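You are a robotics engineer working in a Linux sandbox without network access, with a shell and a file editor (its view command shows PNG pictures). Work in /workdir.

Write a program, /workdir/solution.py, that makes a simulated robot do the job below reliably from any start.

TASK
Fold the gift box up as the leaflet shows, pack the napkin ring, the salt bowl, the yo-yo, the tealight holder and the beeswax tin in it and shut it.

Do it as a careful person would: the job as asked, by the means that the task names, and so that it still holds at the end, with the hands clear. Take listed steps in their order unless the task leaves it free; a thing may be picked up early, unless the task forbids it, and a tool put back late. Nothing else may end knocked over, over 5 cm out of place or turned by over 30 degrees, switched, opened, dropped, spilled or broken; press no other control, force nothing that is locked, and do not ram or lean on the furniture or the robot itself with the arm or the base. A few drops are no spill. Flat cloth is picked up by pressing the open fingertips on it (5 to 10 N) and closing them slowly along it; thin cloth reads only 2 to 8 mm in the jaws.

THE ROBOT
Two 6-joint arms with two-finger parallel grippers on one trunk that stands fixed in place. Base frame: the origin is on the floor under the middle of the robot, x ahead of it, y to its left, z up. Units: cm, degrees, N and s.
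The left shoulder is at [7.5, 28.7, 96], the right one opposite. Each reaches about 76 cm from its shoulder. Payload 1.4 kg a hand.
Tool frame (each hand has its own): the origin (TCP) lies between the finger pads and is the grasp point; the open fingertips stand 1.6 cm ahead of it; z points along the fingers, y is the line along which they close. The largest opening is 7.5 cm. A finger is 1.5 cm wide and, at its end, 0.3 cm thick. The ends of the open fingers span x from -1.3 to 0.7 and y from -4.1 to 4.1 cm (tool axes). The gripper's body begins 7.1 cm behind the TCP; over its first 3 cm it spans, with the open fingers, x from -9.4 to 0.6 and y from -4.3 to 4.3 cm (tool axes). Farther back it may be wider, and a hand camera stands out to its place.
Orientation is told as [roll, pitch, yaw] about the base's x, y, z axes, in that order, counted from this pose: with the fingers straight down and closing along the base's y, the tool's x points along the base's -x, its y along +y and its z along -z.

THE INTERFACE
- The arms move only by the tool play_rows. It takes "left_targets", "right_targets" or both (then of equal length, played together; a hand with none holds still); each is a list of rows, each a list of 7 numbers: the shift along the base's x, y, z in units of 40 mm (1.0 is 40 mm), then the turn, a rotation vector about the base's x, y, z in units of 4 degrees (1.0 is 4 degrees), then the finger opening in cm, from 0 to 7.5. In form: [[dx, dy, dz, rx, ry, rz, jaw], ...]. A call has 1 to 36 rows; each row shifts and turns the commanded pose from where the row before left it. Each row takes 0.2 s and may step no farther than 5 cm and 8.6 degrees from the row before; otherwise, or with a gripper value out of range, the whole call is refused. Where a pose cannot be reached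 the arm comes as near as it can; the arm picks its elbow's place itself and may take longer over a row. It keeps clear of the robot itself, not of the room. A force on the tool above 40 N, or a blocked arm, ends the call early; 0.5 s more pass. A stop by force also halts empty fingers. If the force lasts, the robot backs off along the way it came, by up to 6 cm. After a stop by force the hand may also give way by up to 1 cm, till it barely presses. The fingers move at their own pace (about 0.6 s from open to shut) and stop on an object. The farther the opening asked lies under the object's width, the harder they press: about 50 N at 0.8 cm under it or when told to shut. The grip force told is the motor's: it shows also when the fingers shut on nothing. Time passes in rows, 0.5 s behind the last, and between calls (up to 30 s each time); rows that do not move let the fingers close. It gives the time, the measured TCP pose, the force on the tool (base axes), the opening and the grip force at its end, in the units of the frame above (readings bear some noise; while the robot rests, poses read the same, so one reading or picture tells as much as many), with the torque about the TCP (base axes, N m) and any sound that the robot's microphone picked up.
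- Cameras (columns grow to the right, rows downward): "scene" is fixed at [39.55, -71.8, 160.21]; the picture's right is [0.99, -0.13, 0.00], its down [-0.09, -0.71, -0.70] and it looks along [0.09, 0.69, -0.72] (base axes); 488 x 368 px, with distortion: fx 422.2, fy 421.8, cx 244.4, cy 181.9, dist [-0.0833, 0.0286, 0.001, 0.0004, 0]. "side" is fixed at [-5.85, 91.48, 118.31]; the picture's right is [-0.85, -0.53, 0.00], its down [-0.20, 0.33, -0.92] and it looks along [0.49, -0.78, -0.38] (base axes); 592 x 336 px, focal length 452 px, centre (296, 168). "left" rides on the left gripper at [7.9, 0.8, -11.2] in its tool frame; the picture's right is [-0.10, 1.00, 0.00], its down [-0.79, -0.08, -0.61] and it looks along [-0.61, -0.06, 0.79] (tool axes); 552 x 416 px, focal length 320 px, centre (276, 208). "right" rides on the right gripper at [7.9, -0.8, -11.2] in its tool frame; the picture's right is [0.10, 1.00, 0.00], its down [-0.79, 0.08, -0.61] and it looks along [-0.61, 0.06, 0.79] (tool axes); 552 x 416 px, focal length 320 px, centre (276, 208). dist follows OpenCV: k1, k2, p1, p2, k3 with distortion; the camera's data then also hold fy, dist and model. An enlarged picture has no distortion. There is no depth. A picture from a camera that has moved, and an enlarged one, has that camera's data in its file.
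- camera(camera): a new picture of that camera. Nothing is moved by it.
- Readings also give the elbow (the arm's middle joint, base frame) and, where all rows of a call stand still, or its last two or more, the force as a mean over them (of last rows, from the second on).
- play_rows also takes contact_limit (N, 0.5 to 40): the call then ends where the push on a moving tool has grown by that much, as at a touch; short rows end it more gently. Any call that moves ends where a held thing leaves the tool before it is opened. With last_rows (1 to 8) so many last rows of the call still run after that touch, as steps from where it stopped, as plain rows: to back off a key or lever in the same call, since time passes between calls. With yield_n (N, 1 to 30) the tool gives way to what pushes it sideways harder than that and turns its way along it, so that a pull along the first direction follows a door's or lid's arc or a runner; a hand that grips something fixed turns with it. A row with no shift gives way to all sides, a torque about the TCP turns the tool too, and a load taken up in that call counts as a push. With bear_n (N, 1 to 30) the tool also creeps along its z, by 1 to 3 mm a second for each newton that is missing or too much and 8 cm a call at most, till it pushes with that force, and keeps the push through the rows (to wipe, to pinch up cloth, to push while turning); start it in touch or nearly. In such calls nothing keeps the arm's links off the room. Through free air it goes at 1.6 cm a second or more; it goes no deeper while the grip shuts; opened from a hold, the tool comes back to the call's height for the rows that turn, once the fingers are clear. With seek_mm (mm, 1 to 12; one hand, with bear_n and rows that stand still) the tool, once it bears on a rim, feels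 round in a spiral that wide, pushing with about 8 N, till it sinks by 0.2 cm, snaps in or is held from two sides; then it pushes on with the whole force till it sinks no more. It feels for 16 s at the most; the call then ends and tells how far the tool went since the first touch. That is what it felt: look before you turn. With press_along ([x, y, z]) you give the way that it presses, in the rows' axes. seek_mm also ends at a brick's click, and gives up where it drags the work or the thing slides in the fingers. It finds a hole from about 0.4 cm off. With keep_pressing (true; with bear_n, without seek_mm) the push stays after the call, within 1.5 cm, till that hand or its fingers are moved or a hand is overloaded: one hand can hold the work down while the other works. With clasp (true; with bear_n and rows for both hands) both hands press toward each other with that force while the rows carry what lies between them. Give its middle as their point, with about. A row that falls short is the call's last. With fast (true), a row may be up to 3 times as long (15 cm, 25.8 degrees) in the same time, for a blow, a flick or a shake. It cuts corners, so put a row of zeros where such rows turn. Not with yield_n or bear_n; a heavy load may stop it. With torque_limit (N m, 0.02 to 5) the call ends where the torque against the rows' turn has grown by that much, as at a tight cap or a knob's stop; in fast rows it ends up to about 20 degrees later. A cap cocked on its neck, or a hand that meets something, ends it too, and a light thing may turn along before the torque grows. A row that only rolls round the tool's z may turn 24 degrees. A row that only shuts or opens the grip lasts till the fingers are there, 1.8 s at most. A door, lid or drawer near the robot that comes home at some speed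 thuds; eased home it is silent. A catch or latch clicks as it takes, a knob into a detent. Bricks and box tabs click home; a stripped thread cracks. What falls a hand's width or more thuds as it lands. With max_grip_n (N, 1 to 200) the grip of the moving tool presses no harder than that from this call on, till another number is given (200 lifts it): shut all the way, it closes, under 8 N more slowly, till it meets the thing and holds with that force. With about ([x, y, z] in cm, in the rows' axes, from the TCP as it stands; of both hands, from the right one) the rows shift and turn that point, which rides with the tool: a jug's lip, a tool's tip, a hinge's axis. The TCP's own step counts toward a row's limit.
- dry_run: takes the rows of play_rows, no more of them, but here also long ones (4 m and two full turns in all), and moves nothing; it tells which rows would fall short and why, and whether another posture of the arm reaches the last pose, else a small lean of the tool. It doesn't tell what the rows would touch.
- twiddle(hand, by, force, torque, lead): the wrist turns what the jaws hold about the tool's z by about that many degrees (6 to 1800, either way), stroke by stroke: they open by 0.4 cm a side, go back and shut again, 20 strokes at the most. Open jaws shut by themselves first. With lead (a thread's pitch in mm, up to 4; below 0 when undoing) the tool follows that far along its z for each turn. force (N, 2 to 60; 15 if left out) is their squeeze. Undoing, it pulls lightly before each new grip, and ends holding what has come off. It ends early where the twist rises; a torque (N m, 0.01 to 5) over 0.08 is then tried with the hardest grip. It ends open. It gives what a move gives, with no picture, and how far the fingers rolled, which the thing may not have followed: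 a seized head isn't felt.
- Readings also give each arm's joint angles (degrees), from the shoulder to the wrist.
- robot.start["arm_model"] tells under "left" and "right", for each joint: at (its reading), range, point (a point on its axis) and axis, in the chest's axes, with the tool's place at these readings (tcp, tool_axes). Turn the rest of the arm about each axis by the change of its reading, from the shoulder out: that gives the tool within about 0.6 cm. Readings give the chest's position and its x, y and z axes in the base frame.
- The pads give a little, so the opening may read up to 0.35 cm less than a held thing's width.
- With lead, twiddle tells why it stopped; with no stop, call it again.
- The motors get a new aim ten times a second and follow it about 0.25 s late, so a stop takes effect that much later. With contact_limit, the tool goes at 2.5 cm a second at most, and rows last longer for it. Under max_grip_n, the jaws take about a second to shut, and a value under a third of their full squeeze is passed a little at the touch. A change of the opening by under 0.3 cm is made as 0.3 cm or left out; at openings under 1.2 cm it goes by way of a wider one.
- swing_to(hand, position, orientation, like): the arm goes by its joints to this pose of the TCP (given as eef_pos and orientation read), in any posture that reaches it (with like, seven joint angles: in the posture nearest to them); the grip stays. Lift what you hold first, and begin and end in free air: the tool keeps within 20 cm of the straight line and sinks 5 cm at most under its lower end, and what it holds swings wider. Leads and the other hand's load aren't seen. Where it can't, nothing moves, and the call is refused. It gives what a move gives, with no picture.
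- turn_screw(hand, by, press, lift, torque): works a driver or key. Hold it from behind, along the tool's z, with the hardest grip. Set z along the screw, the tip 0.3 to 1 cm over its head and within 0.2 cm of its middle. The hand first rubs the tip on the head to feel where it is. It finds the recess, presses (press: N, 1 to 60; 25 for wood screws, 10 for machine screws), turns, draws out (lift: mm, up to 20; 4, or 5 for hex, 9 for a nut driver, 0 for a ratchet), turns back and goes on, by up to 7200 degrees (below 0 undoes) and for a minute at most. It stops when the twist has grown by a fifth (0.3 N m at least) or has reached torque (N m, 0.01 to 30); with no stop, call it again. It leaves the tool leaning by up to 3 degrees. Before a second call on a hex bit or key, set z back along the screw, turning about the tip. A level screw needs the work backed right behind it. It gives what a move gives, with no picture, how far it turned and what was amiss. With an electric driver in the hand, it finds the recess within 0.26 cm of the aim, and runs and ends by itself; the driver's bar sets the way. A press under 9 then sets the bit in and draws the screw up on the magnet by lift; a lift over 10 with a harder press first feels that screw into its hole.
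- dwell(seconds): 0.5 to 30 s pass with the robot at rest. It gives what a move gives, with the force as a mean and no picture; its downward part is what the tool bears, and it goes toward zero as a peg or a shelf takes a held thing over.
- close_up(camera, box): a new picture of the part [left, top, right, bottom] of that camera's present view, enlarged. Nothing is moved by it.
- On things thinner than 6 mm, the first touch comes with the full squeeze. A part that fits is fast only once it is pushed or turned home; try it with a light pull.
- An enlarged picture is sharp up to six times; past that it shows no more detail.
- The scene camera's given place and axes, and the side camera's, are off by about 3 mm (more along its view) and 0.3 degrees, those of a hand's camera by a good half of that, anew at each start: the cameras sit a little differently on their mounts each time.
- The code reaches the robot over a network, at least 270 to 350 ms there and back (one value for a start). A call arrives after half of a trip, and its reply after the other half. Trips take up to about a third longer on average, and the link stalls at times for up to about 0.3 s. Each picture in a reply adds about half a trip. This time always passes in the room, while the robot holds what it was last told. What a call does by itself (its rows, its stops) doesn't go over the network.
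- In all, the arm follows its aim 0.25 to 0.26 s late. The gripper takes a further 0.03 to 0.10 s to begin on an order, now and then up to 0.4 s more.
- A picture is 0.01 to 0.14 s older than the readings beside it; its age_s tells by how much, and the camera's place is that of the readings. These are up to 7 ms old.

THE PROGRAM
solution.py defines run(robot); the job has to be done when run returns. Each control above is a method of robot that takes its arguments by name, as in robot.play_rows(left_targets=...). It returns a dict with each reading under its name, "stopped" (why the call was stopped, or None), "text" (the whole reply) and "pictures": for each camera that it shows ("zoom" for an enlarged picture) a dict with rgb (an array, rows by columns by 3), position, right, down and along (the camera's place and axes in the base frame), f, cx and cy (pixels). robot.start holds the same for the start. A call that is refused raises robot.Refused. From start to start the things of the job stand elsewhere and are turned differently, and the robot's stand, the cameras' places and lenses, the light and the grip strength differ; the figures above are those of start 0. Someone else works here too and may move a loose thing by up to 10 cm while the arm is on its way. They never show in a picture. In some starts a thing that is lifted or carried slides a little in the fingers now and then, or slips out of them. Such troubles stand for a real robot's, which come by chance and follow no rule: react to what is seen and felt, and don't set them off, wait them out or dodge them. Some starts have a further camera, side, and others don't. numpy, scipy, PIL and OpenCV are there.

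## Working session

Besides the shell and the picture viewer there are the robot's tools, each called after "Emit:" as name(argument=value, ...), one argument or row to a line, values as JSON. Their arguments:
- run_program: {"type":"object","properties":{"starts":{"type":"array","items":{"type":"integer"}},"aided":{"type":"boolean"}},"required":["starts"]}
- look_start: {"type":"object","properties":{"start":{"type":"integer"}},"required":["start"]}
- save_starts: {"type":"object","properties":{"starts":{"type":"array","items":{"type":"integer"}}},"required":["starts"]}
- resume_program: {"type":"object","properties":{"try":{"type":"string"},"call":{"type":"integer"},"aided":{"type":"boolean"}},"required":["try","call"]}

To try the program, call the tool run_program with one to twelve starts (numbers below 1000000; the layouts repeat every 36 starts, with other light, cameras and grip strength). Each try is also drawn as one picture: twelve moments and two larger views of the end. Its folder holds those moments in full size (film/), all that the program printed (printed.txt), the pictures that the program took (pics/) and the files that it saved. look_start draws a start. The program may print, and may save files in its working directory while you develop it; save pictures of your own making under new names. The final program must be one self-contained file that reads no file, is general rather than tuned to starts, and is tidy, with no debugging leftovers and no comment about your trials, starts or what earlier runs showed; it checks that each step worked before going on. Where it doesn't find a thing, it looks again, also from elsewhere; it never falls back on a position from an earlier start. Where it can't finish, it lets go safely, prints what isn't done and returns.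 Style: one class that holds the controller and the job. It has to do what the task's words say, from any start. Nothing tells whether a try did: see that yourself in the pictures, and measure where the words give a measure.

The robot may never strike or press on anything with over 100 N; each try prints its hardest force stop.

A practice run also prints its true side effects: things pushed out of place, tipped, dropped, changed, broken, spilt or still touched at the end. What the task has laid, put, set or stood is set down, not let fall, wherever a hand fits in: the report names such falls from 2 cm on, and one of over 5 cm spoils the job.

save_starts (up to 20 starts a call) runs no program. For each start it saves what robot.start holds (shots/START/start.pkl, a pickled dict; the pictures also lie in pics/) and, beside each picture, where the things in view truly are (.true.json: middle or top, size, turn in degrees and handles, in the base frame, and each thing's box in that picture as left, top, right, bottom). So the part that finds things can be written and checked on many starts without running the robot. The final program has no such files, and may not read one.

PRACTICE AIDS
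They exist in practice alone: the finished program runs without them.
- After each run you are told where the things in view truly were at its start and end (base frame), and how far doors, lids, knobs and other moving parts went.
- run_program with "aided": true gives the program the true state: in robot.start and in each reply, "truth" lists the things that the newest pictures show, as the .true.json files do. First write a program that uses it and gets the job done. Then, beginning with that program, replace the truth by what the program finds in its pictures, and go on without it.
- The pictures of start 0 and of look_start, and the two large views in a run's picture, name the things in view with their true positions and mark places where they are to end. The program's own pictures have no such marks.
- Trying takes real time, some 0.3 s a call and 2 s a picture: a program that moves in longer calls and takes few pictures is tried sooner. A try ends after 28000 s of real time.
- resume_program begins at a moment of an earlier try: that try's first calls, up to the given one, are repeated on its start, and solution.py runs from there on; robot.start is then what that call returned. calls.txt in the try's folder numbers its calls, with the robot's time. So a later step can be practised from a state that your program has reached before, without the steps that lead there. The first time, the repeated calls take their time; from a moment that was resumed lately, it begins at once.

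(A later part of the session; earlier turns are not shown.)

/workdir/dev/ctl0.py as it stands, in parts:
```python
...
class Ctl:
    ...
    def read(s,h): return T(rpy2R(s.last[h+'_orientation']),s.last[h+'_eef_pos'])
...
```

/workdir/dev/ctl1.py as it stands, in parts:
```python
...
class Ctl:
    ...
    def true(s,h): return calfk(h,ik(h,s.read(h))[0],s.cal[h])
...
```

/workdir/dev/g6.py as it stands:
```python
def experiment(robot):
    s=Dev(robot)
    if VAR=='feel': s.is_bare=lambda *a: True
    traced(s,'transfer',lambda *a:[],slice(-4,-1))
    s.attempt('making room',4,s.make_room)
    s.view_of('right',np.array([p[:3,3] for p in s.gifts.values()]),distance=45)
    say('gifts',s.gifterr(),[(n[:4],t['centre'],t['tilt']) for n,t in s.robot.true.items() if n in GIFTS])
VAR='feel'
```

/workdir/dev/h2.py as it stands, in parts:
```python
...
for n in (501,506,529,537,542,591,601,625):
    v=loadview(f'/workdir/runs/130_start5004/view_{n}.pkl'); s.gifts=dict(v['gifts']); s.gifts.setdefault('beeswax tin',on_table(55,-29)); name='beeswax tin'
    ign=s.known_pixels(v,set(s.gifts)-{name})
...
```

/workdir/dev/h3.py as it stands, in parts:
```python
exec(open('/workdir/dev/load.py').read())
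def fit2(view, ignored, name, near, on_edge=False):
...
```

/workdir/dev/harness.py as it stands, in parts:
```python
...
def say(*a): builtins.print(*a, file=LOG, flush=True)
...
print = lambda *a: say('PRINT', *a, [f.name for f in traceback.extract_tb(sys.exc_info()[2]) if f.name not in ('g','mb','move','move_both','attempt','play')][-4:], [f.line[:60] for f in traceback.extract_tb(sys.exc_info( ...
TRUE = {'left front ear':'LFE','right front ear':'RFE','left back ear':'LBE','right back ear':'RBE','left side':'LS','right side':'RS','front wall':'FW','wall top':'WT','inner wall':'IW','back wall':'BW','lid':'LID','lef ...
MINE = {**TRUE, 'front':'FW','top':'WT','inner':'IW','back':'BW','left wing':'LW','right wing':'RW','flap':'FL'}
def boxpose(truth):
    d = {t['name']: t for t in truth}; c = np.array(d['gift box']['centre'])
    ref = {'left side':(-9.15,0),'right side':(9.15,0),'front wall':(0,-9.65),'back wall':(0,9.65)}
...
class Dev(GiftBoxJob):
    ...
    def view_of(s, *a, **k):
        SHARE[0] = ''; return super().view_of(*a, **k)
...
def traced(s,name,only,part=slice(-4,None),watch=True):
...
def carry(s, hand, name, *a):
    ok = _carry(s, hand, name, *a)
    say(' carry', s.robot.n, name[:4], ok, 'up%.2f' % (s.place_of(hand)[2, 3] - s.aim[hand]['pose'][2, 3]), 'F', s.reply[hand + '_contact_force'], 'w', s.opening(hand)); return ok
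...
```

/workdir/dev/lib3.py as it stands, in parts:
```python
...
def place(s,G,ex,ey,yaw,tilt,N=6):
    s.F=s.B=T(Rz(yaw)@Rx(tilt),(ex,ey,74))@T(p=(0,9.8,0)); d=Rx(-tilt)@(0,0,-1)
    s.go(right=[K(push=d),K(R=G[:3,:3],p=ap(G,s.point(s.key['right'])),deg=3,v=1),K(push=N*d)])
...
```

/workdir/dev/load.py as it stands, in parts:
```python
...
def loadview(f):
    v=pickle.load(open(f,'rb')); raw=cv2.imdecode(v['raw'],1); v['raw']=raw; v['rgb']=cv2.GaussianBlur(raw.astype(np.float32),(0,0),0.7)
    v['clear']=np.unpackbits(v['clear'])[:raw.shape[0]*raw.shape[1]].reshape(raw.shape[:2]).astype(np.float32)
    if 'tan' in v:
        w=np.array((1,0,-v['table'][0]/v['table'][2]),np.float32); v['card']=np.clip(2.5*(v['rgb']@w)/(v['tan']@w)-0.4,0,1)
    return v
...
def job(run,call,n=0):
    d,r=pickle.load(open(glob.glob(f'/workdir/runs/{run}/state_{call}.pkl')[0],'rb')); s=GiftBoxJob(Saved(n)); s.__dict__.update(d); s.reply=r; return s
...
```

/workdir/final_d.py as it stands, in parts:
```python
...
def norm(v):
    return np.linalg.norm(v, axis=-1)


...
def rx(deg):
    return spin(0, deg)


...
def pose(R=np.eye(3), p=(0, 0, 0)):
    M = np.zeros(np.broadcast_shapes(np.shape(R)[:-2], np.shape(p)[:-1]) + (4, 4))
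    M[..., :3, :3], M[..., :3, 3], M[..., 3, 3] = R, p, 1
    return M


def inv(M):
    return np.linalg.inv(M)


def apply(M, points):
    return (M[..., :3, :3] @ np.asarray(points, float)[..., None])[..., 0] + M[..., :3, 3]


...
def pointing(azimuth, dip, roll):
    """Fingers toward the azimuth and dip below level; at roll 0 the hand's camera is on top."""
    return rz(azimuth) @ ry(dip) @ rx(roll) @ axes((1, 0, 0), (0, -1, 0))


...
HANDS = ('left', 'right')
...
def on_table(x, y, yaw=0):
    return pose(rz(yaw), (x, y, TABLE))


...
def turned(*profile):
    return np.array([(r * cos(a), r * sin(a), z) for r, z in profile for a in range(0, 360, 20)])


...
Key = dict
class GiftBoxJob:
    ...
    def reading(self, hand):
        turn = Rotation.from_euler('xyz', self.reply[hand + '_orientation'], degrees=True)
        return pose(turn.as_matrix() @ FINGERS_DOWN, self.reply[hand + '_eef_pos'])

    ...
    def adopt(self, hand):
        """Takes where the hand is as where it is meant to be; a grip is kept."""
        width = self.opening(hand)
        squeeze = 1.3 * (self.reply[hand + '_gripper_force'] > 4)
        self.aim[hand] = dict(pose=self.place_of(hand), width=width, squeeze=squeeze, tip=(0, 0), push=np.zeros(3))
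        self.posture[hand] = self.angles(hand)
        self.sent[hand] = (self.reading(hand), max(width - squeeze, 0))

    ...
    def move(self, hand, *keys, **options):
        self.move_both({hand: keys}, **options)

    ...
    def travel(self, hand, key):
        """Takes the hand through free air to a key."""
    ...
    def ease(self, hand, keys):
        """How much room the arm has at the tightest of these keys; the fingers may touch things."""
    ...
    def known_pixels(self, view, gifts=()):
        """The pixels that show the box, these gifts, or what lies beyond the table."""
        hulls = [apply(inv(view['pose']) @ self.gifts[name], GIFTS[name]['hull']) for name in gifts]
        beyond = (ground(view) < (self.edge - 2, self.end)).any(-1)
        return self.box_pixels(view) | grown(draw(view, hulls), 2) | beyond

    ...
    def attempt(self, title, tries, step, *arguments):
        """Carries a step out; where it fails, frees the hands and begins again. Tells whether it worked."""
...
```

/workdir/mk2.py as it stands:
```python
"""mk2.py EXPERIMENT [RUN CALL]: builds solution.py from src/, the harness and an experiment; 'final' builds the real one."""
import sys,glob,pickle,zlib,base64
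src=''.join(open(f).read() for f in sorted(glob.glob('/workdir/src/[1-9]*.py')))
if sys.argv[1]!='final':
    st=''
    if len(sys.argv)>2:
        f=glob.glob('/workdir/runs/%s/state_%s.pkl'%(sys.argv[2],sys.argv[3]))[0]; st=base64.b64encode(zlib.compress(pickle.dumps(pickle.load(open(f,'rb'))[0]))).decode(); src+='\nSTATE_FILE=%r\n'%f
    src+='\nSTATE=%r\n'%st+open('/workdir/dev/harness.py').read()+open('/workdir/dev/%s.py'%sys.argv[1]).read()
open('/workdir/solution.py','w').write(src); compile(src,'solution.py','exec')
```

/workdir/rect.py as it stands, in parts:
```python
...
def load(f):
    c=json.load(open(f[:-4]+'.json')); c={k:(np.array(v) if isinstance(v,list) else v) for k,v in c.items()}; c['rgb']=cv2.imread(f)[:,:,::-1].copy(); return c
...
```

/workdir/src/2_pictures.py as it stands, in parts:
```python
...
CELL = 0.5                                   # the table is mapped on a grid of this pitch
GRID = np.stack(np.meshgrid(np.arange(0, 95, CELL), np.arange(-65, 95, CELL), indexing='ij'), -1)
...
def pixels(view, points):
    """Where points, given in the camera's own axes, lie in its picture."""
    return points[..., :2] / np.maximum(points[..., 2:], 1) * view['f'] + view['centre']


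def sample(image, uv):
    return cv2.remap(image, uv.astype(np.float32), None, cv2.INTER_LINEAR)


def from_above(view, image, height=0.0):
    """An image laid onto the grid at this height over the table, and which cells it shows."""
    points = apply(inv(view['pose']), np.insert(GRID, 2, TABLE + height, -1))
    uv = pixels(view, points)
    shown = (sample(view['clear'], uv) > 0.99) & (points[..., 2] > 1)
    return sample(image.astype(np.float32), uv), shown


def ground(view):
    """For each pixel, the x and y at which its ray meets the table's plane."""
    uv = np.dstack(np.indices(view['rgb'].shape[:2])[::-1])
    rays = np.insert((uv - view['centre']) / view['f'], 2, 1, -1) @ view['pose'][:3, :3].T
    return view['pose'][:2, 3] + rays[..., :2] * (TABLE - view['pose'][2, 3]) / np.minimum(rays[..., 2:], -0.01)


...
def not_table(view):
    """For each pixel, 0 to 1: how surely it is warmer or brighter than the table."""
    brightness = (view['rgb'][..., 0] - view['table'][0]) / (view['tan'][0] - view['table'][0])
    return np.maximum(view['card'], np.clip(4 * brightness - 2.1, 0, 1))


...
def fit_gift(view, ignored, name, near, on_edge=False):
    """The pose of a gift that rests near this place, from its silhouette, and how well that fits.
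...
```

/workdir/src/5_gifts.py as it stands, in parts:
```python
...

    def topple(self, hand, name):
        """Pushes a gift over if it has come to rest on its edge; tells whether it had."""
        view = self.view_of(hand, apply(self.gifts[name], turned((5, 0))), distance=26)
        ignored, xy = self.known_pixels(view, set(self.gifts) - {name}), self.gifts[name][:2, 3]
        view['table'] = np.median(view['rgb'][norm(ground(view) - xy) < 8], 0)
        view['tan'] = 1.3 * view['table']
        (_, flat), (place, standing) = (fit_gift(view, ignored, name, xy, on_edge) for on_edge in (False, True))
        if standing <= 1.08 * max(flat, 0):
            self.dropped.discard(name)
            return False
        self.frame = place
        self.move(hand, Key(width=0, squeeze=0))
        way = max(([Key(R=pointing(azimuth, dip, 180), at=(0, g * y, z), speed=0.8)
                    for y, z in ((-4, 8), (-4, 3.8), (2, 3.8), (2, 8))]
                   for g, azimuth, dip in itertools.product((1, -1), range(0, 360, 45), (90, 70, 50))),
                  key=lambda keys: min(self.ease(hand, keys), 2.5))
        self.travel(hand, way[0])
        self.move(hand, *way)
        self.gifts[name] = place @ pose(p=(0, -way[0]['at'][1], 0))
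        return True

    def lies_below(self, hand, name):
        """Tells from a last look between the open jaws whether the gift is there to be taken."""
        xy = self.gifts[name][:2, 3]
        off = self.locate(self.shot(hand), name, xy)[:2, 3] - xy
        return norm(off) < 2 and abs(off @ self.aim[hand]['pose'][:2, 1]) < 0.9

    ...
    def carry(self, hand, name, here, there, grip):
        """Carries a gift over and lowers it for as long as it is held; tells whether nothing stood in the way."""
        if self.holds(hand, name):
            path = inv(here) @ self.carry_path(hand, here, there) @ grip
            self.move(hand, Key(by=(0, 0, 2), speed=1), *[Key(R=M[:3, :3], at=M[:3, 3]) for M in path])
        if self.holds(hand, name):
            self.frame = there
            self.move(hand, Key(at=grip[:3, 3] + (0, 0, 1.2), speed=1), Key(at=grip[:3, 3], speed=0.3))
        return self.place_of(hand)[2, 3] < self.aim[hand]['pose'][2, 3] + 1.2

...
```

```bash
cd /workdir; cut -c1-260 runs/131_start5004/log.txt; grep -E '^transfer|packed|below' runs/118_start29/log.txt | cut -c1-150 | tail -12
```

```text
 below 132 salt True dip65 off0.3 lat-0.2
 carry 136 salt True up0.30 F [1.6, -0.1, 2.4] w 5.03
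transfer right salt bowl 0.6 0 w5.0F2 w5.0F2 w5.0F3
 below 146 bees True dip80 off0.1 lat0.0
 carry 150 bees False up2.46 F [3.2, -0.5, 10.7] w 4.84
 carry 152 bees True up-0.16 F [-0.6, -1.1, 0.3] w 4.84
transfer right beeswax tin 0.6 0 w0.0F2 w0.0F1 w0.0F1
 below 178 bees True dip80 off0.1 lat-0.0
 carry 182 bees True up0.10 F [1.2, 0.7, 2.0] w 4.88
transfer right beeswax tin 0.6 0 w4.9F1 w4.9F5 w4.9F2
gifts napk:1.1,0.5 teal:1.3,0.5,-1 salt:1.3,0.5 yo-y:0.6,0.4 bees:0.9,0.1 [('napk', [45.6, -28.0, 75.2], 0), ('salt', [61.4, -25.3, 75.2], 0), ('yo-y', [57.9, -6.2, 75.2], 0), ('teal', [51.9, -26.6, 75.2], 0), ('bees', [52.6, -15.1, 75.0], 0)]
transfer right yo-yo 0.6 0 w7.5F2 w7.5F3 w3.9F1
 below 806 yo-y True dip65 off0.0 lat0.0
transfer right yo-yo 0.6 0 w7.5F2 w7.5F2 w4.0F2
 below 818 yo-y True dip65 off0.0 lat0.0
transfer right yo-yo 0.6 0 w7.5F2 w7.5F1 w4.0F2
 below 830 yo-y True dip65 off0.0 lat0.0
transfer right yo-yo 0.6 0 w7.5F1 w7.5F1 w3.9F1
 below 842 yo-y True dip65 off0.0 lat0.0
transfer right yo-yo 0.6 0 w7.5F1 w7.5F5 w3.9F2
 below 854 yo-y True dip65 off0.0 lat0.0
transfer right yo-yo 0.6 0 w7.5F2 w7.5F1 w3.9F2
transfer right yo-yo 0.6 0 w0.0F4 w0.0F1 w0.0F1
```

```bash
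cd /workdir && sed -i "s/self.aim\[hand\]\['pose'\]\[2, 3\] + 1.2/self.aim[hand]['pose'][2, 3] + 1.6/" src/5_gifts.py && sed -i "s/^VAR='feel'/VAR=''/" dev/g6.py && python3 mk2.py g6 130_start5004 122 && grep -n "+ 1.6" src/5_gifts.py
```

```text
138:        return self.place_of(hand)[2, 3] < self.aim[hand]['pose'][2, 3] + 1.6
```

Emit:
resume_program(
  try="130_start5004",
  call=122,
  aided=true,
)

```text
start 5004: the program ran to its end; ended at 409 s after 71 calls; force stops 0; side effects: none; picture: runs/132_start5004/film.png
truly, at the start (base frame, cm): gift box middle [45.5, 22.0, 74.1], turned -27.0 degrees; napkin ring middle [45.6, -28.0, 75.2], turned -80.0 degrees; gift box inside top [45.6, 22.1, 74.3], turned -27.0 degrees; salt bowl middle [46.6, -5.3, 75.2], turned -37.0 degrees; yo-yo middle [57.9, -6.2, 75.2], turned -117.0 degrees; tealight holder middle [55.3, -19.6, 75.2], turned 21.0 degrees; beeswax tin middle [33.1, -21.8, 75.0], turned 81.0 degrees; gift box inner wall middle [37.6, 6.2, 74.1], turned to 0.0 degrees (shut 90.0, open 0.0); gift box wall top middle [38.8, 8.6, 74.1], turned to -0.0 degrees (shut 90.0, open 0.0); gift box front wall middle [40.1, 11.1, 74.1], turned to -0.0 degrees (shut 90.0, open 0.0); gift box left front ear middle [29.7, 16.2, 74.1], turned to -0.0 degrees (shut 90.0, open 0.0); gift box right front ear middle [50.4, 5.8, 74.1], turned to -0.0 degrees (shut 90.0, open 0.0); gift box left side middle [35.2, 27.2, 74.1], turned to 0.0 degrees (shut 90.0, open 0.0); gift box right side middle [55.9, 16.7, 74.1], turned to 0.0 degrees (shut 90.0, open 0.0); gift box back wall middle [51.0, 32.8, 74.1], turned to -0.0 degrees (shut 90.0, open 0.0); gift box left back ear middle [40.6,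 38.0, 74.1], turned to 0.0 degrees (shut 90.0, open 0.0)
truly, at the end (base frame, cm): gift box middle [45.5, 22.0, 74.1], turned -27.0 degrees; napkin ring middle [45.6, -28.0, 75.2], turned -80.0 degrees; gift box inside top [45.6, 22.1, 74.3], turned -27.0 degrees; salt bowl middle [61.4, -25.4, 75.2], turned -66.0 degrees; yo-yo middle [57.9, -6.2, 75.2], turned -117.0 degrees; tealight holder middle [55.3, -19.6, 75.2], turned 21.0 degrees; beeswax tin middle [54.3, -29.7, 75.0], turned 88.0 degrees; gift box left back ear middle [40.6, 38.0, 74.1], turned to 0.0 degrees (shut 90.0, open 0.0); gift box left lid wing middle [46.9, 48.2, 74.1], turned to 0.0 degrees (shut 90.0, open 0.0); gift box right front ear middle [50.4, 5.8, 74.1], turned to -0.0 degrees (shut 90.0, open 0.0); gift box inner wall middle [37.6, 6.2, 74.1], turned to 0.0 degrees (shut 90.0, open 0.0); gift box left side middle [35.2, 27.2, 74.1], turned to 0.0 degrees (shut 90.0, open 0.0); gift box wall top middle [38.8, 8.6, 74.1], turned to -0.0 degrees (shut 90.0, open 0.0); gift box lid middle [56.2, 43.2, 74.1], turned to 0.0 degrees (shut 90.0, open 0.0); gift box back wall middle [51.0, 32.8, 74.1], turned to -0.0 degrees (shut 90.0, open 0.0); gift box front wall middle [40.1, 11.1, 74.1], turned to -0.0 degrees (shut 90.0, open 0.0)
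truly, parts that move: gift box inner wall turns from 90 (shut) to 0 (open) degrees: 0 at the start, 0 to 0 on the way, 0 at the end; gift box wall top turns from 90 (shut) to 0 (open) degrees: -0 at the start, -0 to -0 on the way, -0 at the end; gift box front wall turns from 90 (shut) to 0 (open) degrees: -0 at the start, -0 to -0 on the way, -0 at the end; gift box left front ear turns from 90 (shut) to 0 (open) degrees: -0 at the start, -0 to -0 on the way, -0 at the end; gift box right front ear turns from 90 (shut) to 0 (open) degrees: -0 at the start, -0 to -0 on the way, -0 at the end; gift box left side turns from 90 (shut) to 0 (open) degrees: 0 at the start, 0 to 0 on the way, 0 at the end; gift box right side turns from 90 (shut) to 0 (open) degrees: 0 at the start, 0 to 0 on the way, 0 at the end; gift box back wall turns from 90 (shut) to 0 (open) degrees: -0 at the start, -0 to -0 on the way, -0 at the end
```

```bash
cd /workdir; cut -c1-260 runs/132_start5004/log.txt; sed -n '/^def pixels/,/^def ground/p' src/2_pictures.py
```

```text
 bare 127 [ 62.5 -25. ] True
 below 136 salt True dip65 off0.3 lat-0.2
 carry 140 salt True up0.33 F [0.2, -0.2, 0.0] w 5.03
transfer right salt bowl 0.6 0 w5.0F2 w5.0F3 w5.0F0
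 bare 145 [ 55. -29.] True
 below 154 bees False dip80 off7.9 lat0.4
 edge? bees (False,) [ 36.3  -29.06] 0 931
 edge? bees (True,) [ 36.07 -28.86] 160 787
transfer right beeswax tin 0.6 0 w0.0F1 w0.0F1 w0.0F3
 bare 176 [ 55.5 -29.5] True
 below 185 bees True dip80 off0.2 lat0.1
 carry 189 bees True up0.14 F [-0.7, -0.1, 1.5] w 4.88
transfer right beeswax tin 0.6 0 w4.9F1 w4.9F5 w4.9F2
gifts napk:1.8,0.6 teal:1.5,0.3,0 salt:1.4,0.5 yo-y:0.9,0.3 bees:1.2,0.2 [('napk', [45.6, -28.0, 75.2], 0), ('salt', [61.4, -25.4, 75.2], 0), ('yo-y', [57.9, -6.2, 75.2], 0), ('teal', [55.3, -19.6, 75.2], 0), ('bees', [54.3, -29.7, 75.0], 0)]
def pixels(view, points):
    """Where points, given in the camera's own axes, lie in its picture."""
    return points[..., :2] / np.maximum(points[..., 2:], 1) * view['f'] + view['centre']


def sample(image, uv):
    return cv2.remap(image, uv.astype(np.float32), None, cv2.INTER_LINEAR)


def from_above(view, image, height=0.0):
    """An image laid onto the grid at this height over the table, and which cells it shows."""
    points = apply(inv(view['pose']), np.insert(GRID, 2, TABLE + height, -1))
    uv = pixels(view, points)
    shown = (sample(view['clear'], uv) > 0.99) & (points[..., 2] > 1)
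    return sample(image.astype(np.float32), uv), shown


def ground(view):
```

```bash
cd /workdir && python3 - <<'EOF'
p='/workdir/src/5_gifts.py'; s=open(p).read()
s=s.replace('''        if standing <= 1.08 * max(flat, 0):
            self.dropped.discard(name)
            return False
''','''        self.dropped.discard(name)
        if standing <= 1.08 * max(flat, 0):
            return False
''')
open(p,'w').write(s)
exec(open('/workdir/dev/load.py').read())
s=job('130_start5004',122)
for n in (141,146):
  for f in glob.glob(f'/workdir/runs/130_start5004/view_{n}.pkl'):
    v=loadview(f); s.gifts=v['gifts']
    things, shown = from_above(v, not_table(v) * ~s.known_pixels(v, s.gifts), 1.4)
    d=norm(GRID-(55,-29))<3.6
    print(n,np.sum((things*shown)[d])*CELL**2, shown[d].mean())
EOF
cat > dev/g5.py <<'EOF'
def experiment(robot):
    s=Dev(robot)
    s.command={h:s.reading(h) for h in HANDS}; s.unsure=set(HANDS); s.frame=np.eye(4)
    for h in HANDS: s.adopt(h)
    s.robot.n=587
    s.box=on_table(40.3,0.5,16)
    for n,xy in {'napkin ring':(-.2,0),'tealight holder':(-5.3,4.2),'salt bowl':(-5,-4.5),'yo-yo':(4.2,3.8)}.items(): s.gifts[n]=s.box@pose(p=(*xy,.3))
    traced(s,'transfer',lambda *a:[],slice(-4,-1))
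    tp=s.topple
    def topple(h,n):
        r=tp(h,n); say('topple',r,s.gifts[n][:3,3]); return r
    s.topple=topple
    s.attempt('packing',1,s.pack)
    say(s.robot.true['beeswax tin'])
EOF
python3 mk2.py g5 130_start5004 493
```

```text
141 15.2311 0.4658385093167702
146 16.973627 0.4472049689440994
```

Emit:
resume_program(
  try="130_start5004",
  call=587,
  aided=true,
)

```text
start 5004: the program ran to its end; ended at 2406 s after 232 calls; force stops 2, the hardest at 40 N; side effects: none; picture: runs/133_start5004/film.png
truly, at the start (base frame, cm): gift box middle [45.5, 22.0, 74.1], turned -27.0 degrees; napkin ring middle [45.6, -28.0, 75.2], turned -80.0 degrees; gift box inside top [45.6, 22.1, 74.3], turned -27.0 degrees; salt bowl middle [46.6, -5.3, 75.2], turned -37.0 degrees; yo-yo middle [57.9, -6.2, 75.2], turned -117.0 degrees; tealight holder middle [55.3, -19.6, 75.2], turned 21.0 degrees; beeswax tin middle [33.1, -21.8, 75.0], turned 81.0 degrees; gift box inner wall middle [37.6, 6.2, 74.1], turned to 0.0 degrees (shut 90.0, open 0.0); gift box wall top middle [38.8, 8.6, 74.1], turned to -0.0 degrees (shut 90.0, open 0.0); gift box front wall middle [40.1, 11.1, 74.1], turned to -0.0 degrees (shut 90.0, open 0.0); gift box left front ear middle [29.7, 16.2, 74.1], turned to -0.0 degrees (shut 90.0, open 0.0); gift box right front ear middle [50.4, 5.8, 74.1], turned to -0.0 degrees (shut 90.0, open 0.0); gift box left side middle [35.2, 27.2, 74.1], turned to 0.0 degrees (shut 90.0, open 0.0); gift box right side middle [55.9, 16.7, 74.1], turned to 0.0 degrees (shut 90.0, open 0.0); gift box back wall middle [51.0, 32.8, 74.1], turned to -0.0 degrees (shut 90.0, open 0.0); gift box left back ear middle [40.6,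 38.0, 74.1], turned to 0.0 degrees (shut 90.0, open 0.0)
truly, at the end (base frame, cm): gift box middle [39.5, 0.0, 74.1], turned 16.0 degrees; napkin ring middle [39.1, 0.3, 75.5], turned -50.0 degrees; gift box inside top [39.4, 0.1, 74.3], turned 16.0 degrees; salt bowl middle [36.2, -5.5, 75.5], turned -51.0 degrees; yo-yo middle [42.3, 5.2, 75.5], turned -101.0 degrees; tealight holder middle [33.4, 2.8, 75.5], turned 106.0 degrees; beeswax tin middle [45.5, -3.3, 76.8], turned 42.0 degrees; gift box left side middle [30.7, -2.5, 76.6], turned to 91.4 degrees (shut 90.0, open 0.0); gift box wall top middle [42.0, -9.0, 79.1], turned to 86.9 degrees (shut 90.0, open 0.0); gift box left lid wing middle [26.3, 15.5, 85.5], turned to 98.3 degrees (shut 90.0, open 0.0); gift box left back ear middle [30.8, 7.2, 76.5], turned to 89.7 degrees (shut 90.0, open 0.0); gift box left front ear middle [36.0, -10.7, 76.5], turned to 89.6 degrees (shut 90.0, open 0.0); gift box inner wall middle [41.9, -8.7, 76.7], turned to 92.3 degrees (shut 90.0, open 0.0); gift box lid middle [34.1, 18.9, 84.0], turned to 7.4 degrees (shut 90.0, open 0.0); gift box front wall middle [42.1, -9.4, 76.6], turned to 89.4 degrees (shut 90.0, open 0.0); gift box back wall middle [36.3, 11.1, 75.7], turned to 39.5 degrees (shut 90.0, open 0.0)
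truly, parts that move: gift box inner wall turns from 90 (shut) to 0 (open) degrees: 0 at the start, 0 to 110.1 on the way, 92.3 at the end; gift box wall top turns from 90 (shut) to 0 (open) degrees: -0 at the start, -0 to 98.4 on the way, 86.9 at the end; gift box front wall turns from 90 (shut) to 0 (open) degrees: -0 at the start, -0 to 90.7 on the way, 89.4 at the end; gift box left front ear turns from 90 (shut) to 0 (open) degrees: -0 at the start, -15.2 to 150.6 on the way, 89.6 at the end; gift box right front ear turns from 90 (shut) to 0 (open) degrees: -0 at the start, -3.7 to 151.5 on the way, 89.6 at the end; gift box left side turns from 90 (shut) to 0 (open) degrees: 0 at the start, 0 to 141.8 on the way, 91.4 at the end; gift box right side turns from 90 (shut) to 0 (open) degrees: 0 at the start, 0 to 136.3 on the way, 89.1 at the end; gift box back wall turns from 90 (shut) to 0 (open) degrees: -0 at the start, -0.1 to 90.7 on the way, 39.5 at the end
```

```bash
cd /workdir; cut -c1-260 runs/133_start5004/log.txt
```

```text
   > resync right
 look 592 r 0.99 (40.5,0.1,15) err1.0,-0.2,-0.3 
 packed 592 True napk(-0.2,0.2) teal(-5.2,4.5) yo-y(4.0,4.3) salt(-4.5,-4.5)
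transfer right beeswax tin 0.6 0 w7.5F1
 look 600 r 1.00 (40.4,0.0,16) err0.9,-0.2,0.4 
 packed 600 True napk(-0.2,0.2) teal(-5.2,4.5) yo-y(4.2,4.2) salt(-4.7,-4.0)
 below 609 bees True dip85 off0.1 lat-0.1
 carry 613 bees True up-0.12 F [0.4, -0.4, 0.3] w 4.76
transfer right beeswax tin 0.6 0 w4.8F3 w4.8F3 w4.8F1
 look 618 r 1.00 (40.2,-0.2,16) err0.7,-0.4,0.2 
 packed 618 False napk(-0.2,0.3) teal(-5.0,4.5) yo-y(4.2,4.3) salt(-4.5,-4.2)
   > resync left
 look 716 r 1.00 (40.5,-0.2,16) err0.9,-0.5,0.1 
 packed 716 False napk(-0.3,0.3) teal(-5.0,4.5) yo-y(4.2,4.3) salt(-4.5,-4.2)
 edge? bees (False,) [71.93 19.57] 0 2275
 edge? bees (True,) [74.37 19.9 ] 98 2372
topple False [69.8 22.4 74. ]
 look 815 r 1.00 (40.4,0.3,16) err1.0,0.1,0.0 
 packed 815 False napk(-0.3,0.3) teal(-5.0,4.5) yo-y(4.2,4.3) salt(-4.5,-4.2)
transfer left beeswax tin 0.6 0 w0.0F3 w0.0F1 w0.0F1
PRINT Trouble in packing: not found: beeswax tin ['pack', 'transfer', 'check_gift', 'find_gifts'] []
 look 819 l 0.99 (40.5,-0.1,15) err1.0,-0.4,-0.8 
{'name': 'beeswax tin', 'centre': [45.5, -3.3, 76.8], 'size': [5.0, 5.0, 2.0], 'yaw': 42.0, 'tilt': 98, 'foot_top_z': [73.2, 80.4]}
```

```bash
cd /workdir && python3 - <<'EOF'
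p='/workdir/src/5_gifts.py'; s=open(p).read()
old=s[s.index("    def topple("):s.index("    def lies_below(")]
new='''    def topple(self, hand, name):
        """Pushes a gift over, coloured face up, if it has come to rest on its edge; tells whether it had."""
        self.move(hand, Key(width=0, squeeze=0))
        view = self.view_of(hand, apply(self.gifts[name], turned((5, 0))), distance=26)
        ignored, xy = self.known_pixels(view, set(self.gifts) - {name}), self.gifts[name][:2, 3]
        view['table'] = np.median(view['rgb'][norm(ground(view) - xy) < 8], 0)
        view['tan'] = 1.3 * view['table']
        (_, flat), (place, standing) = (fit_gift(view, ignored, name, xy, on_edge) for on_edge in (False, True))
        self.dropped.discard(name)
        if standing <= 1.08 * max(flat, 0) or norm(place[:2, 3] - xy) > 4:
            return False
        self.frame = place
        face = apply(place @ pose(rx(90), (0, -1, 2.5)), turned((1.2, 0)))
        view = self.view_of(hand, face, place[:3, :3] @ (0, 1, -1), 30)
        g = 1 if sample(view['card'], pixels(view, apply(inv(view['pose']), face[None]))).mean() > 0.5 else -1
        way = max(([Key(R=pointing(azimuth, dip, 180), at=(0, g * y, z), speed=0.8)
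                    for y, z in ((-4, 8), (-4, 3.8), (2, 3.8), (2, 8))]
                   for azimuth, dip in itertools.product(range(0, 360, 30), (90, 70, 50))),
                  key=lambda keys: min(self.ease(hand, keys), 2.5))
        self.travel(hand, way[0])
        self.move(hand, *way)
        self.gifts[name] = place @ pose(p=(0, 4 * g, 0))
        return True

'''
s=s.replace(old,new)
open(p,'w').write(s)
EOF
sed -i "s/    s.robot.n=587/    s.robot.n=587; s.dropped={'beeswax tin'}/" dev/g5.py; python3 mk2.py g5 130_start5004 493
```

```text
(no output)
```

Emit:
resume_program(
  try="130_start5004",
  call=587,
  aided=true,
)

```text
start 5004: the program ran to its end; ended at 2087 s after 98 calls; force stops 0; side effects: none; picture: runs/134_start5004/film.png
truly, at the start (base frame, cm): gift box middle [45.5, 22.0, 74.1], turned -27.0 degrees; napkin ring middle [45.6, -28.0, 75.2], turned -80.0 degrees; gift box inside top [45.6, 22.1, 74.3], turned -27.0 degrees; salt bowl middle [46.6, -5.3, 75.2], turned -37.0 degrees; yo-yo middle [57.9, -6.2, 75.2], turned -117.0 degrees; tealight holder middle [55.3, -19.6, 75.2], turned 21.0 degrees; beeswax tin middle [33.1, -21.8, 75.0], turned 81.0 degrees; gift box inner wall middle [37.6, 6.2, 74.1], turned to 0.0 degrees (shut 90.0, open 0.0); gift box wall top middle [38.8, 8.6, 74.1], turned to -0.0 degrees (shut 90.0, open 0.0); gift box front wall middle [40.1, 11.1, 74.1], turned to -0.0 degrees (shut 90.0, open 0.0); gift box left front ear middle [29.7, 16.2, 74.1], turned to -0.0 degrees (shut 90.0, open 0.0); gift box right front ear middle [50.4, 5.8, 74.1], turned to -0.0 degrees (shut 90.0, open 0.0); gift box left side middle [35.2, 27.2, 74.1], turned to 0.0 degrees (shut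 90.0, open 0.0); gift box right side middle [55.9, 16.7, 74.1], turned to 0.0 degrees (shut 90.0, open 0.0); gift box back wall middle [51.0, 32.8, 74.1], turned to -0.0 degrees (shut 90.0, open 0.0); gift box left back ear middle [40.6, 38.0, 74.1], turned to 0.0 degrees (shut 90.0, open 0.0)
truly, at the end (base frame, cm): gift box middle [39.5, 0.0, 74.1], turned 16.0 degrees; napkin ring middle [39.1, 0.3, 75.5], turned -50.0 degrees; gift box inside top [39.4, 0.1, 74.3], turned 16.0 degrees; salt bowl middle [36.2, -5.5, 75.5], turned -51.0 degrees; yo-yo middle [42.3, 5.2, 75.5], turned -101.0 degrees; tealight holder middle [33.4, 2.8, 75.5], turned 106.0 degrees; beeswax tin middle [44.9, -3.0, 75.3], turned 165.0 degrees; gift box wall top middle [42.0, -9.0, 79.1], turned to 86.9 degrees (shut 90.0, open 0.0); gift box right side middle [48.3, 2.5, 76.6], turned to 89.1 degrees (shut 90.0, open 0.0); gift box right lid wing middle [42.7, 20.1, 85.5], turned to 92.6 degrees (shut 90.0, open 0.0); gift box inner wall middle [41.9, -8.7, 76.7], turned to 92.3 degrees (shut 90.0, open 0.0); gift box front wall middle [42.1, -9.4, 76.6], turned to 89.4 degrees (shut 90.0, open 0.0); gift box left lid wing middle [26.3, 15.5, 85.5], turned to 98.3 degrees (shut 90.0, open 0.0); gift box left side middle [30.7, -2.5, 76.6], turned to 91.4 degrees (shut 90.0, open 0.0); gift box lid middle [34.1, 18.9, 84.0], turned to 7.4 degrees (shut 90.0, open 0.0); gift box right back ear middle [43.1, 10.7, 76.6], turned to 90.1 degrees (shut 90.0, open 0.0)
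truly, parts that move: gift box inner wall turns from 90 (shut) to 0 (open) degrees: 0 at the start, 0 to 92.3 on the way, 92.3 at the end; gift box wall top turns from 90 (shut) to 0 (open) degrees: -0 at the start, -0 to 86.9 on the way, 86.9 at the end; gift box front wall turns from 90 (shut) to 0 (open) degrees: -0 at the start, -0 to 89.4 on the way, 89.4 at the end; gift box left front ear turns from 90 (shut) to 0 (open) degrees: -0 at the start, -0 to -0 on the way, -0 at the end; gift box right front ear turns from 90 (shut) to 0 (open) degrees: -0 at the start, -0 to 89.6 on the way, 89.6 at the end; gift box left side turns from 90 (shut) to 0 (open) degrees: 0 at the start, 0 to 91.4 on the way, 91.4 at the end; gift box right side turns from 90 (shut) to 0 (open) degrees: 0 at the start, 0 to 89.1 on the way, 89.1 at the end; gift box back wall turns from 90 (shut) to 0 (open) degrees: -0 at the start, -0 to 39.5 on the way, 39.5 at the end
```

```bash
cd /workdir; cut -c1-260 runs/134_start5004/log.txt
```

```text
   > resync right
 look 592 r 0.99 (40.5,0.1,15) err1.0,-0.2,-0.3 
 packed 592 True napk(-0.2,0.2) teal(-5.3,4.5) yo-y(4.0,4.3) salt(-4.5,-4.5)
transfer right beeswax tin 0.6 0 w7.5F1
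 look 600 r 0.99 (40.4,-0.0,16) err0.9,-0.2,0.3 
 packed 600 True napk(-0.2,0.2) teal(-5.2,4.5) yo-y(4.0,4.2) salt(-4.8,-4.0)
 edge? bees (False,) [ 55.83 -31.4 ] 0 246
 edge? bees (True,) [ 55.56 -31.57] -163 1145
topple True [ 54.41 -27.74  74.  ]
transfer right beeswax tin 0.6 0 w0.0F2 w0.0F4 w0.0F1
 look 621 r 0.99 (40.5,0.4,16) err1.1,0.1,0.6 
 packed 621 True napk(-0.2,0.2) teal(-5.3,4.8) yo-y(4.0,4.3) salt(-4.5,-4.2)
 below 630 bees True dip85 off0.2 lat-0.1
   > 633 stopped in row 6 (right hand): the held thing left the tool; the commanded pose is now the measured one
STOP 633 ['transfer', 'carry', 'carry'] stopped in row 6 (right hand): the held thing left the tool; r[-2 -2 -1]p[0 0 0]
 carry 635 bees True up-0.10 F [-3.9, -3.8, -0.3] w 3.59
transfer right beeswax tin 0.6 0 w7.5F3 w4.8F2 w3.6F5
 look 640 r 0.99 (40.4,0.1,16) err0.9,-0.1,0.3 
 packed 640 True napk(-0.3,0.2) teal(-5.2,4.5) yo-y(4.2,4.2) salt(-4.5,-4.3)
 edge? bees (False,) [ 52.6  -28.83] 0 2004
 edge? bees (True,) [ 52.6  -29.03] 160 1274
topple False [ 52.8  -28.63  74.  ]
 below 653 bees True dip85 off0.2 lat0.0
   > 656 stopped in row 5 (right hand): the held thing left the tool; the commanded pose is now the measured one
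STOP 656 ['transfer', 'carry', 'carry'] stopped in row 5 (right hand): the held thing left the tool; r[1 0 0]p[0 0 0]
 carry 658 bees True up-0.11 F [-2.4, -1.6, 0.2] w 3.67
transfer right beeswax tin 0.6 0 w7.5F4 w4.9F3 w3.7F3
 look 663 r 1.00 (40.4,-0.2,16) err0.8,-0.5,0.2 
 packed 663 True napk(-0.2,0.2) teal(-5.0,4.5) yo-y(4.3,4.2) salt(-4.7,-4.0)
 edge? bees (False,) [ 52.5  -28.73] 0 2470
 edge? bees (True,) [ 52.5  -28.73] 112 1722
topple False [ 52.5  -28.73  74.  ]
 below 676 bees True dip85 off0.1 lat-0.0
 carry 680 bees True up-0.18 F [-3.6, -2.4, 0.5] w 4.84
transfer right beeswax tin 0.6 0 w4.8F1 w4.8F2 w4.8F4
 look 685 r 1.00 (40.4,0.1,16) err0.9,-0.1,0.3 
 packed 685 True napk(-0.2,0.2) teal(-5.2,4.5) yo-y(4.2,4.2) salt(-4.5,-4.3) bees(4.2,-4.2)
{'name': 'beeswax tin', 'centre': [44.9, -3.0, 75.3], 'size': [5.0, 5.0, 2.0], 'yaw': 165.0, 'tilt': 0, 'foot_top_z': [74.3, 76.3]}
```

```bash
cd /workdir
python3 mk2.py g2 && echo built
```

```text
built
```

Emit:
run_program(
  starts=[6013,6016,6019,6022,6025,6028,6031,6034,6037,6040,6043,6046],
  aided=true,
)

```text
start 6013: the program ran to its end; ended at 1967 s after 626 calls; force stops 0; side effects: none; picture: runs/135_start6013/film.png
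truly, at the start (base frame, cm): gift box middle [41.5, 17.9, 74.1], turned 3.0 degrees; napkin ring middle [30.8, -15.1, 75.2], turned -86.0 degrees; gift box inside top [41.5, 18.0, 74.3], turned 3.0 degrees; salt bowl middle [46.0, -10.5, 75.2], turned 121.0 degrees; yo-yo middle [60.6, -4.0, 75.2], turned -72.0 degrees; tealight holder middle [44.5, -21.2, 75.2], turned -61.0 degrees; beeswax tin middle [33.2, -22.7, 75.0], turned 74.0 degrees; gift box left front ear middle [30.7, 4.9, 74.1], turned to -0.0 degrees (shut 90.0, open 0.0); gift box left side middle [29.9, 17.2, 74.1], turned to 0.0 degrees (shut 90.0, open 0.0); gift box front wall middle [42.3, 5.7, 74.1], turned to -0.0 degrees (shut 90.0, open 0.0); gift box inner wall middle [42.6, 0.2, 74.1], turned to 0.0 degrees (shut 90.0, open 0.0); gift box wall top middle [42.4, 3.0, 74.1], turned to -0.0 degrees (shut 90.0, open 0.0); gift box left back ear middle [29.2, 29.2, 74.1], turned to 0.0 degrees (shut 90.0, open 0.0); gift box back wall middle [40.8, 30.0, 74.1], turned to -0.0 degrees (shut 90.0, open 0.0); gift box right front ear middle [53.9, 6.3, 74.1], turned to -0.0 degrees (shut 90.0, open 0.0); gift box right side middle [53.1, 18.6, 74.1], turned to 0.0 degrees (shut 90.0, open 0.0)
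truly, at the end (base frame, cm): gift box middle [40.4, 0.2, 74.1], turned 14.0 degrees; napkin ring middle [40.2, 0.3, 75.5], turned -73.0 degrees; gift box inside top [40.4, 0.4, 74.3], turned 14.0 degrees; salt bowl middle [36.9, -5.0, 75.5], turned 119.0 degrees; yo-yo middle [43.5, 5.3, 75.5], turned -57.0 degrees; tealight holder middle [34.5, 3.3, 75.5], turned 14.0 degrees; beeswax tin middle [45.7, -2.7, 75.3], turned 104.0 degrees; gift box left lid wing middle [32.1, -1.4, 77.1], turned to 95.9 degrees (shut 90.0, open 0.0); gift box left side middle [31.5, -2.0, 76.6], turned to 90.5 degrees (shut 90.0, open 0.0); gift box lid middle [40.2, 0.9, 79.0], turned to 92.6 degrees (shut 90.0, open 0.0); gift box left front ear middle [36.6, -10.4, 76.6], turned to 89.6 degrees (shut 90.0, open 0.0); gift box left back ear middle [32.0, 7.8, 76.6], turned to 89.5 degrees (shut 90.0, open 0.0); gift box wall top middle [42.6, -8.9, 79.1], turned to 86.4 degrees (shut 90.0, open 0.0); gift box lid flap middle [42.4, -8.1, 77.0], turned to 87.0 degrees (shut 90.0, open 0.0); gift box inner wall middle [42.5, -8.5, 76.7], turned to 92.7 degrees (shut 90.0, open 0.0); gift box front wall middle [42.7, -9.2, 76.6], turned to 89.4 degrees (shut 90.0, open 0.0)
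truly, parts that move: gift box left front ear turns from 90 (shut) to 0 (open) degrees: -0 at the start, -13.7 to 150.2 on the way, 89.6 at the end; gift box left side turns from 90 (shut) to 0 (open) degrees: 0 at the start, 0 to 141.1 on the way, 90.5 at the end; gift box front wall turns from 90 (shut) to 0 (open) degrees: -0 at the start, -0 to 90.7 on the way, 89.4 at the end; gift box inner wall turns from 90 (shut) to 0 (open) degrees: 0 at the start, 0 to 109.5 on the way, 92.7 at the end; gift box wall top turns from 90 (shut) to 0 (open) degrees: -0 at the start, -0 to 98.4 on the way, 86.4 at the end; gift box left back ear turns from 90 (shut) to 0 (open) degrees: 0 at the start, -13.6 to 152.4 on the way, 89.5 at the end; gift box back wall turns from 90 (shut) to 0 (open) degrees: -0 at the start, -0.5 to 90.8 on the way, 87.5 at the end; gift box right front ear turns from 90 (shut) to 0 (open) degrees: -0 at the start, -3.8 to 153.1 on the way, 89.6 at the end

start 6016: the program ran to its end; ended at 2361 s after 747 calls; force stops 1, the hardest at 40 N; side effects: none; picture: runs/135_start6016/film.png
truly, at the start (base frame, cm): gift box middle [45.1, 27.0, 74.1], turned 13.0 degrees; napkin ring middle [50.0, -2.7, 75.2], turned 127.0 degrees; gift box inside top [45.0, 27.2, 74.3], turned 13.0 degrees; salt bowl middle [36.0, -9.5, 75.2], turned 111.0 degrees; yo-yo middle [40.6, -22.9, 75.2], turned -79.0 degrees; tealight holder middle [62.9, -13.1, 75.2], turned 92.0 degrees; beeswax tin middle [62.5, 0.8, 75.0], turned -33.0 degrees; gift box left front ear middle [36.5, 12.5, 74.1], turned to -0.0 degrees (shut 90.0, open 0.0); gift box left side middle [33.7, 24.4, 74.1], turned to 0.0 degrees (shut 90.0, open 0.0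); gift box front wall middle [47.8, 15.2, 74.1], turned to -0.0 degrees (shut 90.0, open 0.0); gift box wall top middle [48.4, 12.5, 74.1], turned to -0.0 degrees (shut 90.0, open 0.0); gift box inner wall middle [49.0, 9.8, 74.1], turned to 0.0 degrees (shut 90.0, open 0.0); gift box left back ear middle [31.1, 36.2, 74.1], turned to 0.0 degrees (shut 90.0, open 0.0); gift box back wall middle [42.4, 38.8, 74.1], turned to -0.0 degrees (shut 90.0, open 0.0); gift box right front ear middle [59.1, 17.7, 74.1], turned to -0.0 degrees (shut 90.0, open 0.0); gift box right side middle [56.4, 29.6, 74.1], turned to 0.0 degrees (shut 90.0, open 0.0)
truly, at the end (base frame, cm): gift box middle [40.1, 0.4, 74.1], turned 14.0 degrees; napkin ring middle [40.2, 0.6, 75.5], turned 142.0 degrees; gift box inside top [40.0, 0.6, 74.3], turned 14.0 degrees; salt bowl middle [36.7, -4.4, 75.5], turned 129.0 degrees; yo-yo middle [43.5, 6.1, 75.5], turned -50.0 degrees; tealight holder middle [34.3, 3.7, 75.5], turned 104.0 degrees; beeswax tin middle [45.2, -2.2, 75.3], turned -18.0 degrees; gift box wall top middle [42.3, -8.7, 79.1], turned to 85.0 degrees (shut 90.0, open 0.0); gift box left front ear middle [36.3, -10.2, 76.5], turned to 89.6 degrees (shut 90.0, open 0.0); gift box left lid wing middle [31.8, -1.3, 77.1], turned to 97.2 degrees (shut 90.0, open 0.0); gift box lid middle [39.9, 1.1, 79.0], turned to 92.7 degrees (shut 90.0, open 0.0); gift box left side middle [31.2, -1.8, 76.6], turned to 91.2 degrees (shut 90.0, open 0.0); gift box lid flap middle [42.1, -7.9, 77.0], turned to 87.0 degrees (shut 90.0, open 0.0); gift box inner wall middle [42.2, -8.3, 76.7], turned to 94.1 degrees (shut 90.0, open 0.0); gift box front wall middle [42.4, -9.0, 76.6], turned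 to 89.4 degrees (shut 90.0, open 0.0); gift box right front ear middle [48.4, -7.2, 76.6], turned to 89.6 degrees (shut 90.0, open 0.0)
truly, parts that move: gift box left front ear turns from 90 (shut) to 0 (open) degrees: -0 at the start, -12.5 to 154.8 on the way, 89.6 at the end; gift box left side turns from 90 (shut) to 0 (open) degrees: 0 at the start, 0 to 140.6 on the way, 91.2 at the end; gift box front wall turns from 90 (shut) to 0 (open) degrees: -0 at the start, -0 to 90.8 on the way, 89.4 at the end; gift box wall top turns from 90 (shut) to 0 (open) degrees: -0 at the start, -0 to 98.4 on the way, 85 at the end; gift box inner wall turns from 90 (shut) to 0 (open) degrees: 0 at the start, 0 to 110.3 on the way, 94.1 at the end; gift box left back ear turns from 90 (shut) to 0 (open) degrees: 0 at the start, -12.5 to 154.1 on the way, 87.6 at the end; gift box back wall turns from 90 (shut) to 0 (open) degrees: -0 at the start, -0.2 to 91.3 on the way, 87.5 at the end; gift box right front ear turns from 90 (shut) to 0 (open) degrees: -0 at the start, -6.4 to 151.3 on the way, 89.6 at the end

start 6019: the program ran to its end; ended at 2390 s after 739 calls; force stops 1, the hardest at 40 N; side effects: none; picture: runs/135_start6019/film.png
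truly, at the start (base frame, cm): gift box middle [42.8, 7.7, 74.1], turned 23.0 degrees; napkin ring middle [27.1, -15.5, 75.2], turned 51.0 degrees; gift box inside top [42.7, 7.9, 74.3], turned 23.0 degrees; salt bowl middle [35.4, -21.7, 75.2], turned -157.0 degrees; yo-yo middle [56.1, -23.1, 75.2], turned 11.0 degrees; tealight holder middle [25.9, -23.5, 75.2], turned -94.0 degrees; beeswax tin middle [42.2, -41.3, 75.0], turned 75.0 degrees; gift box left side middle [32.1, 3.1, 74.1], turned to 0.0 degrees (shut 90.0, open 0.0); gift box left front ear middle [37.0, -8.1, 74.1], turned to -0.0 degrees (shut 90.0, open 0.0); gift box left back ear middle [27.3, 14.2, 74.1], turned to 0.0 degrees (shut 90.0, open 0.0); gift box front wall middle [47.6, -3.4, 74.1], turned to -0.0 degrees (shut 90.0, open 0.0); gift box back wall middle [37.9, 18.8, 74.1], turned to -0.0 degrees (shut 90.0, open 0.0); gift box wall top middle [48.7, -6.0, 74.1], turned to -0.0 degrees (shut 90.0, open 0.0); gift box inner wall middle [49.8, -8.5, 74.1], turned to 0.0 degrees (shut 90.0, open 0.0); gift box left lid wing middle [23.5, 25.6, 74.1], turned to 0.0 degrees (shut 90.0, open 0.0); gift box right side middle [53.4, 12.3, 74.1], turned to 0.0 degrees (shut 90.0, open 0.0)
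truly, at the end (base frame, cm): gift box middle [40.4, 0.1, 74.1], turned 14.0 degrees; napkin ring middle [40.3, 0.1, 75.5], turned 70.0 degrees; gift box inside top [40.4, 0.3, 74.3], turned 14.0 degrees; salt bowl middle [37.4, -4.9, 75.5], turned -134.0 degrees; yo-yo middle [43.9, 5.4, 75.5], turned 40.0 degrees; tealight holder middle [35.0, 3.3, 75.5], turned -76.0 degrees; beeswax tin middle [45.8, -2.8, 75.3], turned 135.0 degrees; gift box left lid wing middle [32.2, -1.5, 77.1], turned to 97.7 degrees (shut 90.0, open 0.0); gift box wall top middle [42.7, -9.0, 79.1], turned to 86.5 degrees (shut 90.0, open 0.0); gift box left front ear middle [36.7, -10.4, 76.6], turned to 89.6 degrees (shut 90.0, open 0.0); gift box left side middle [31.6, -2.1, 76.6], turned to 90.5 degrees (shut 90.0, open 0.0); gift box lid middle [40.3, 0.8, 79.0], turned to 92.7 degrees (shut 90.0, open 0.0); gift box lid flap middle [42.5, -8.1, 77.0], turned to 86.9 degrees (shut 90.0, open 0.0); gift box inner wall middle [42.6, -8.6, 76.7], turned to 92.6 degrees (shut 90.0, open 0.0); gift box front wall middle [42.8, -9.3, 76.6], turned to 89.4 degrees (shut 90.0, open 0.0); gift box left back ear middle [32.0, 7.6, 76.6], turned to 89.5 degrees (shut 90.0, open 0.0)
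truly, parts that move: gift box left side turns from 90 (shut) to 0 (open) degrees: 0 at the start, 0 to 141 on the way, 90.5 at the end; gift box left front ear turns from 90 (shut) to 0 (open) degrees: -0 at the start, -13.4 to 151.2 on the way, 89.6 at the end; gift box left back ear turns from 90 (shut) to 0 (open) degrees: 0 at the start, -13.4 to 153.5 on the way, 89.5 at the end; gift box front wall turns from 90 (shut) to 0 (open) degrees: -0 at the start, -0 to 90.7 on the way, 89.4 at the end; gift box back wall turns from 90 (shut) to 0 (open) degrees: -0 at the start, -0.3 to 91.3 on the way, 87.5 at the end; gift box wall top turns from 90 (shut) to 0 (open) degrees: -0 at the start, -0 to 98.3 on the way, 86.5 at the end; gift box inner wall turns from 90 (shut) to 0 (open) degrees: 0 at the start, 0 to 110.1 on the way, 92.6 at the end; gift box left lid wing turns from 90 (shut) to 0 (open) degrees: 0 at the start, 0 to 165.1 on the way, 97.7 at the end

start 6022: the program ran to its end; ended at 2116 s after 660 calls; force stops 1, the hardest at 40 N; side effects: none; picture: runs/135_start6022/film.png
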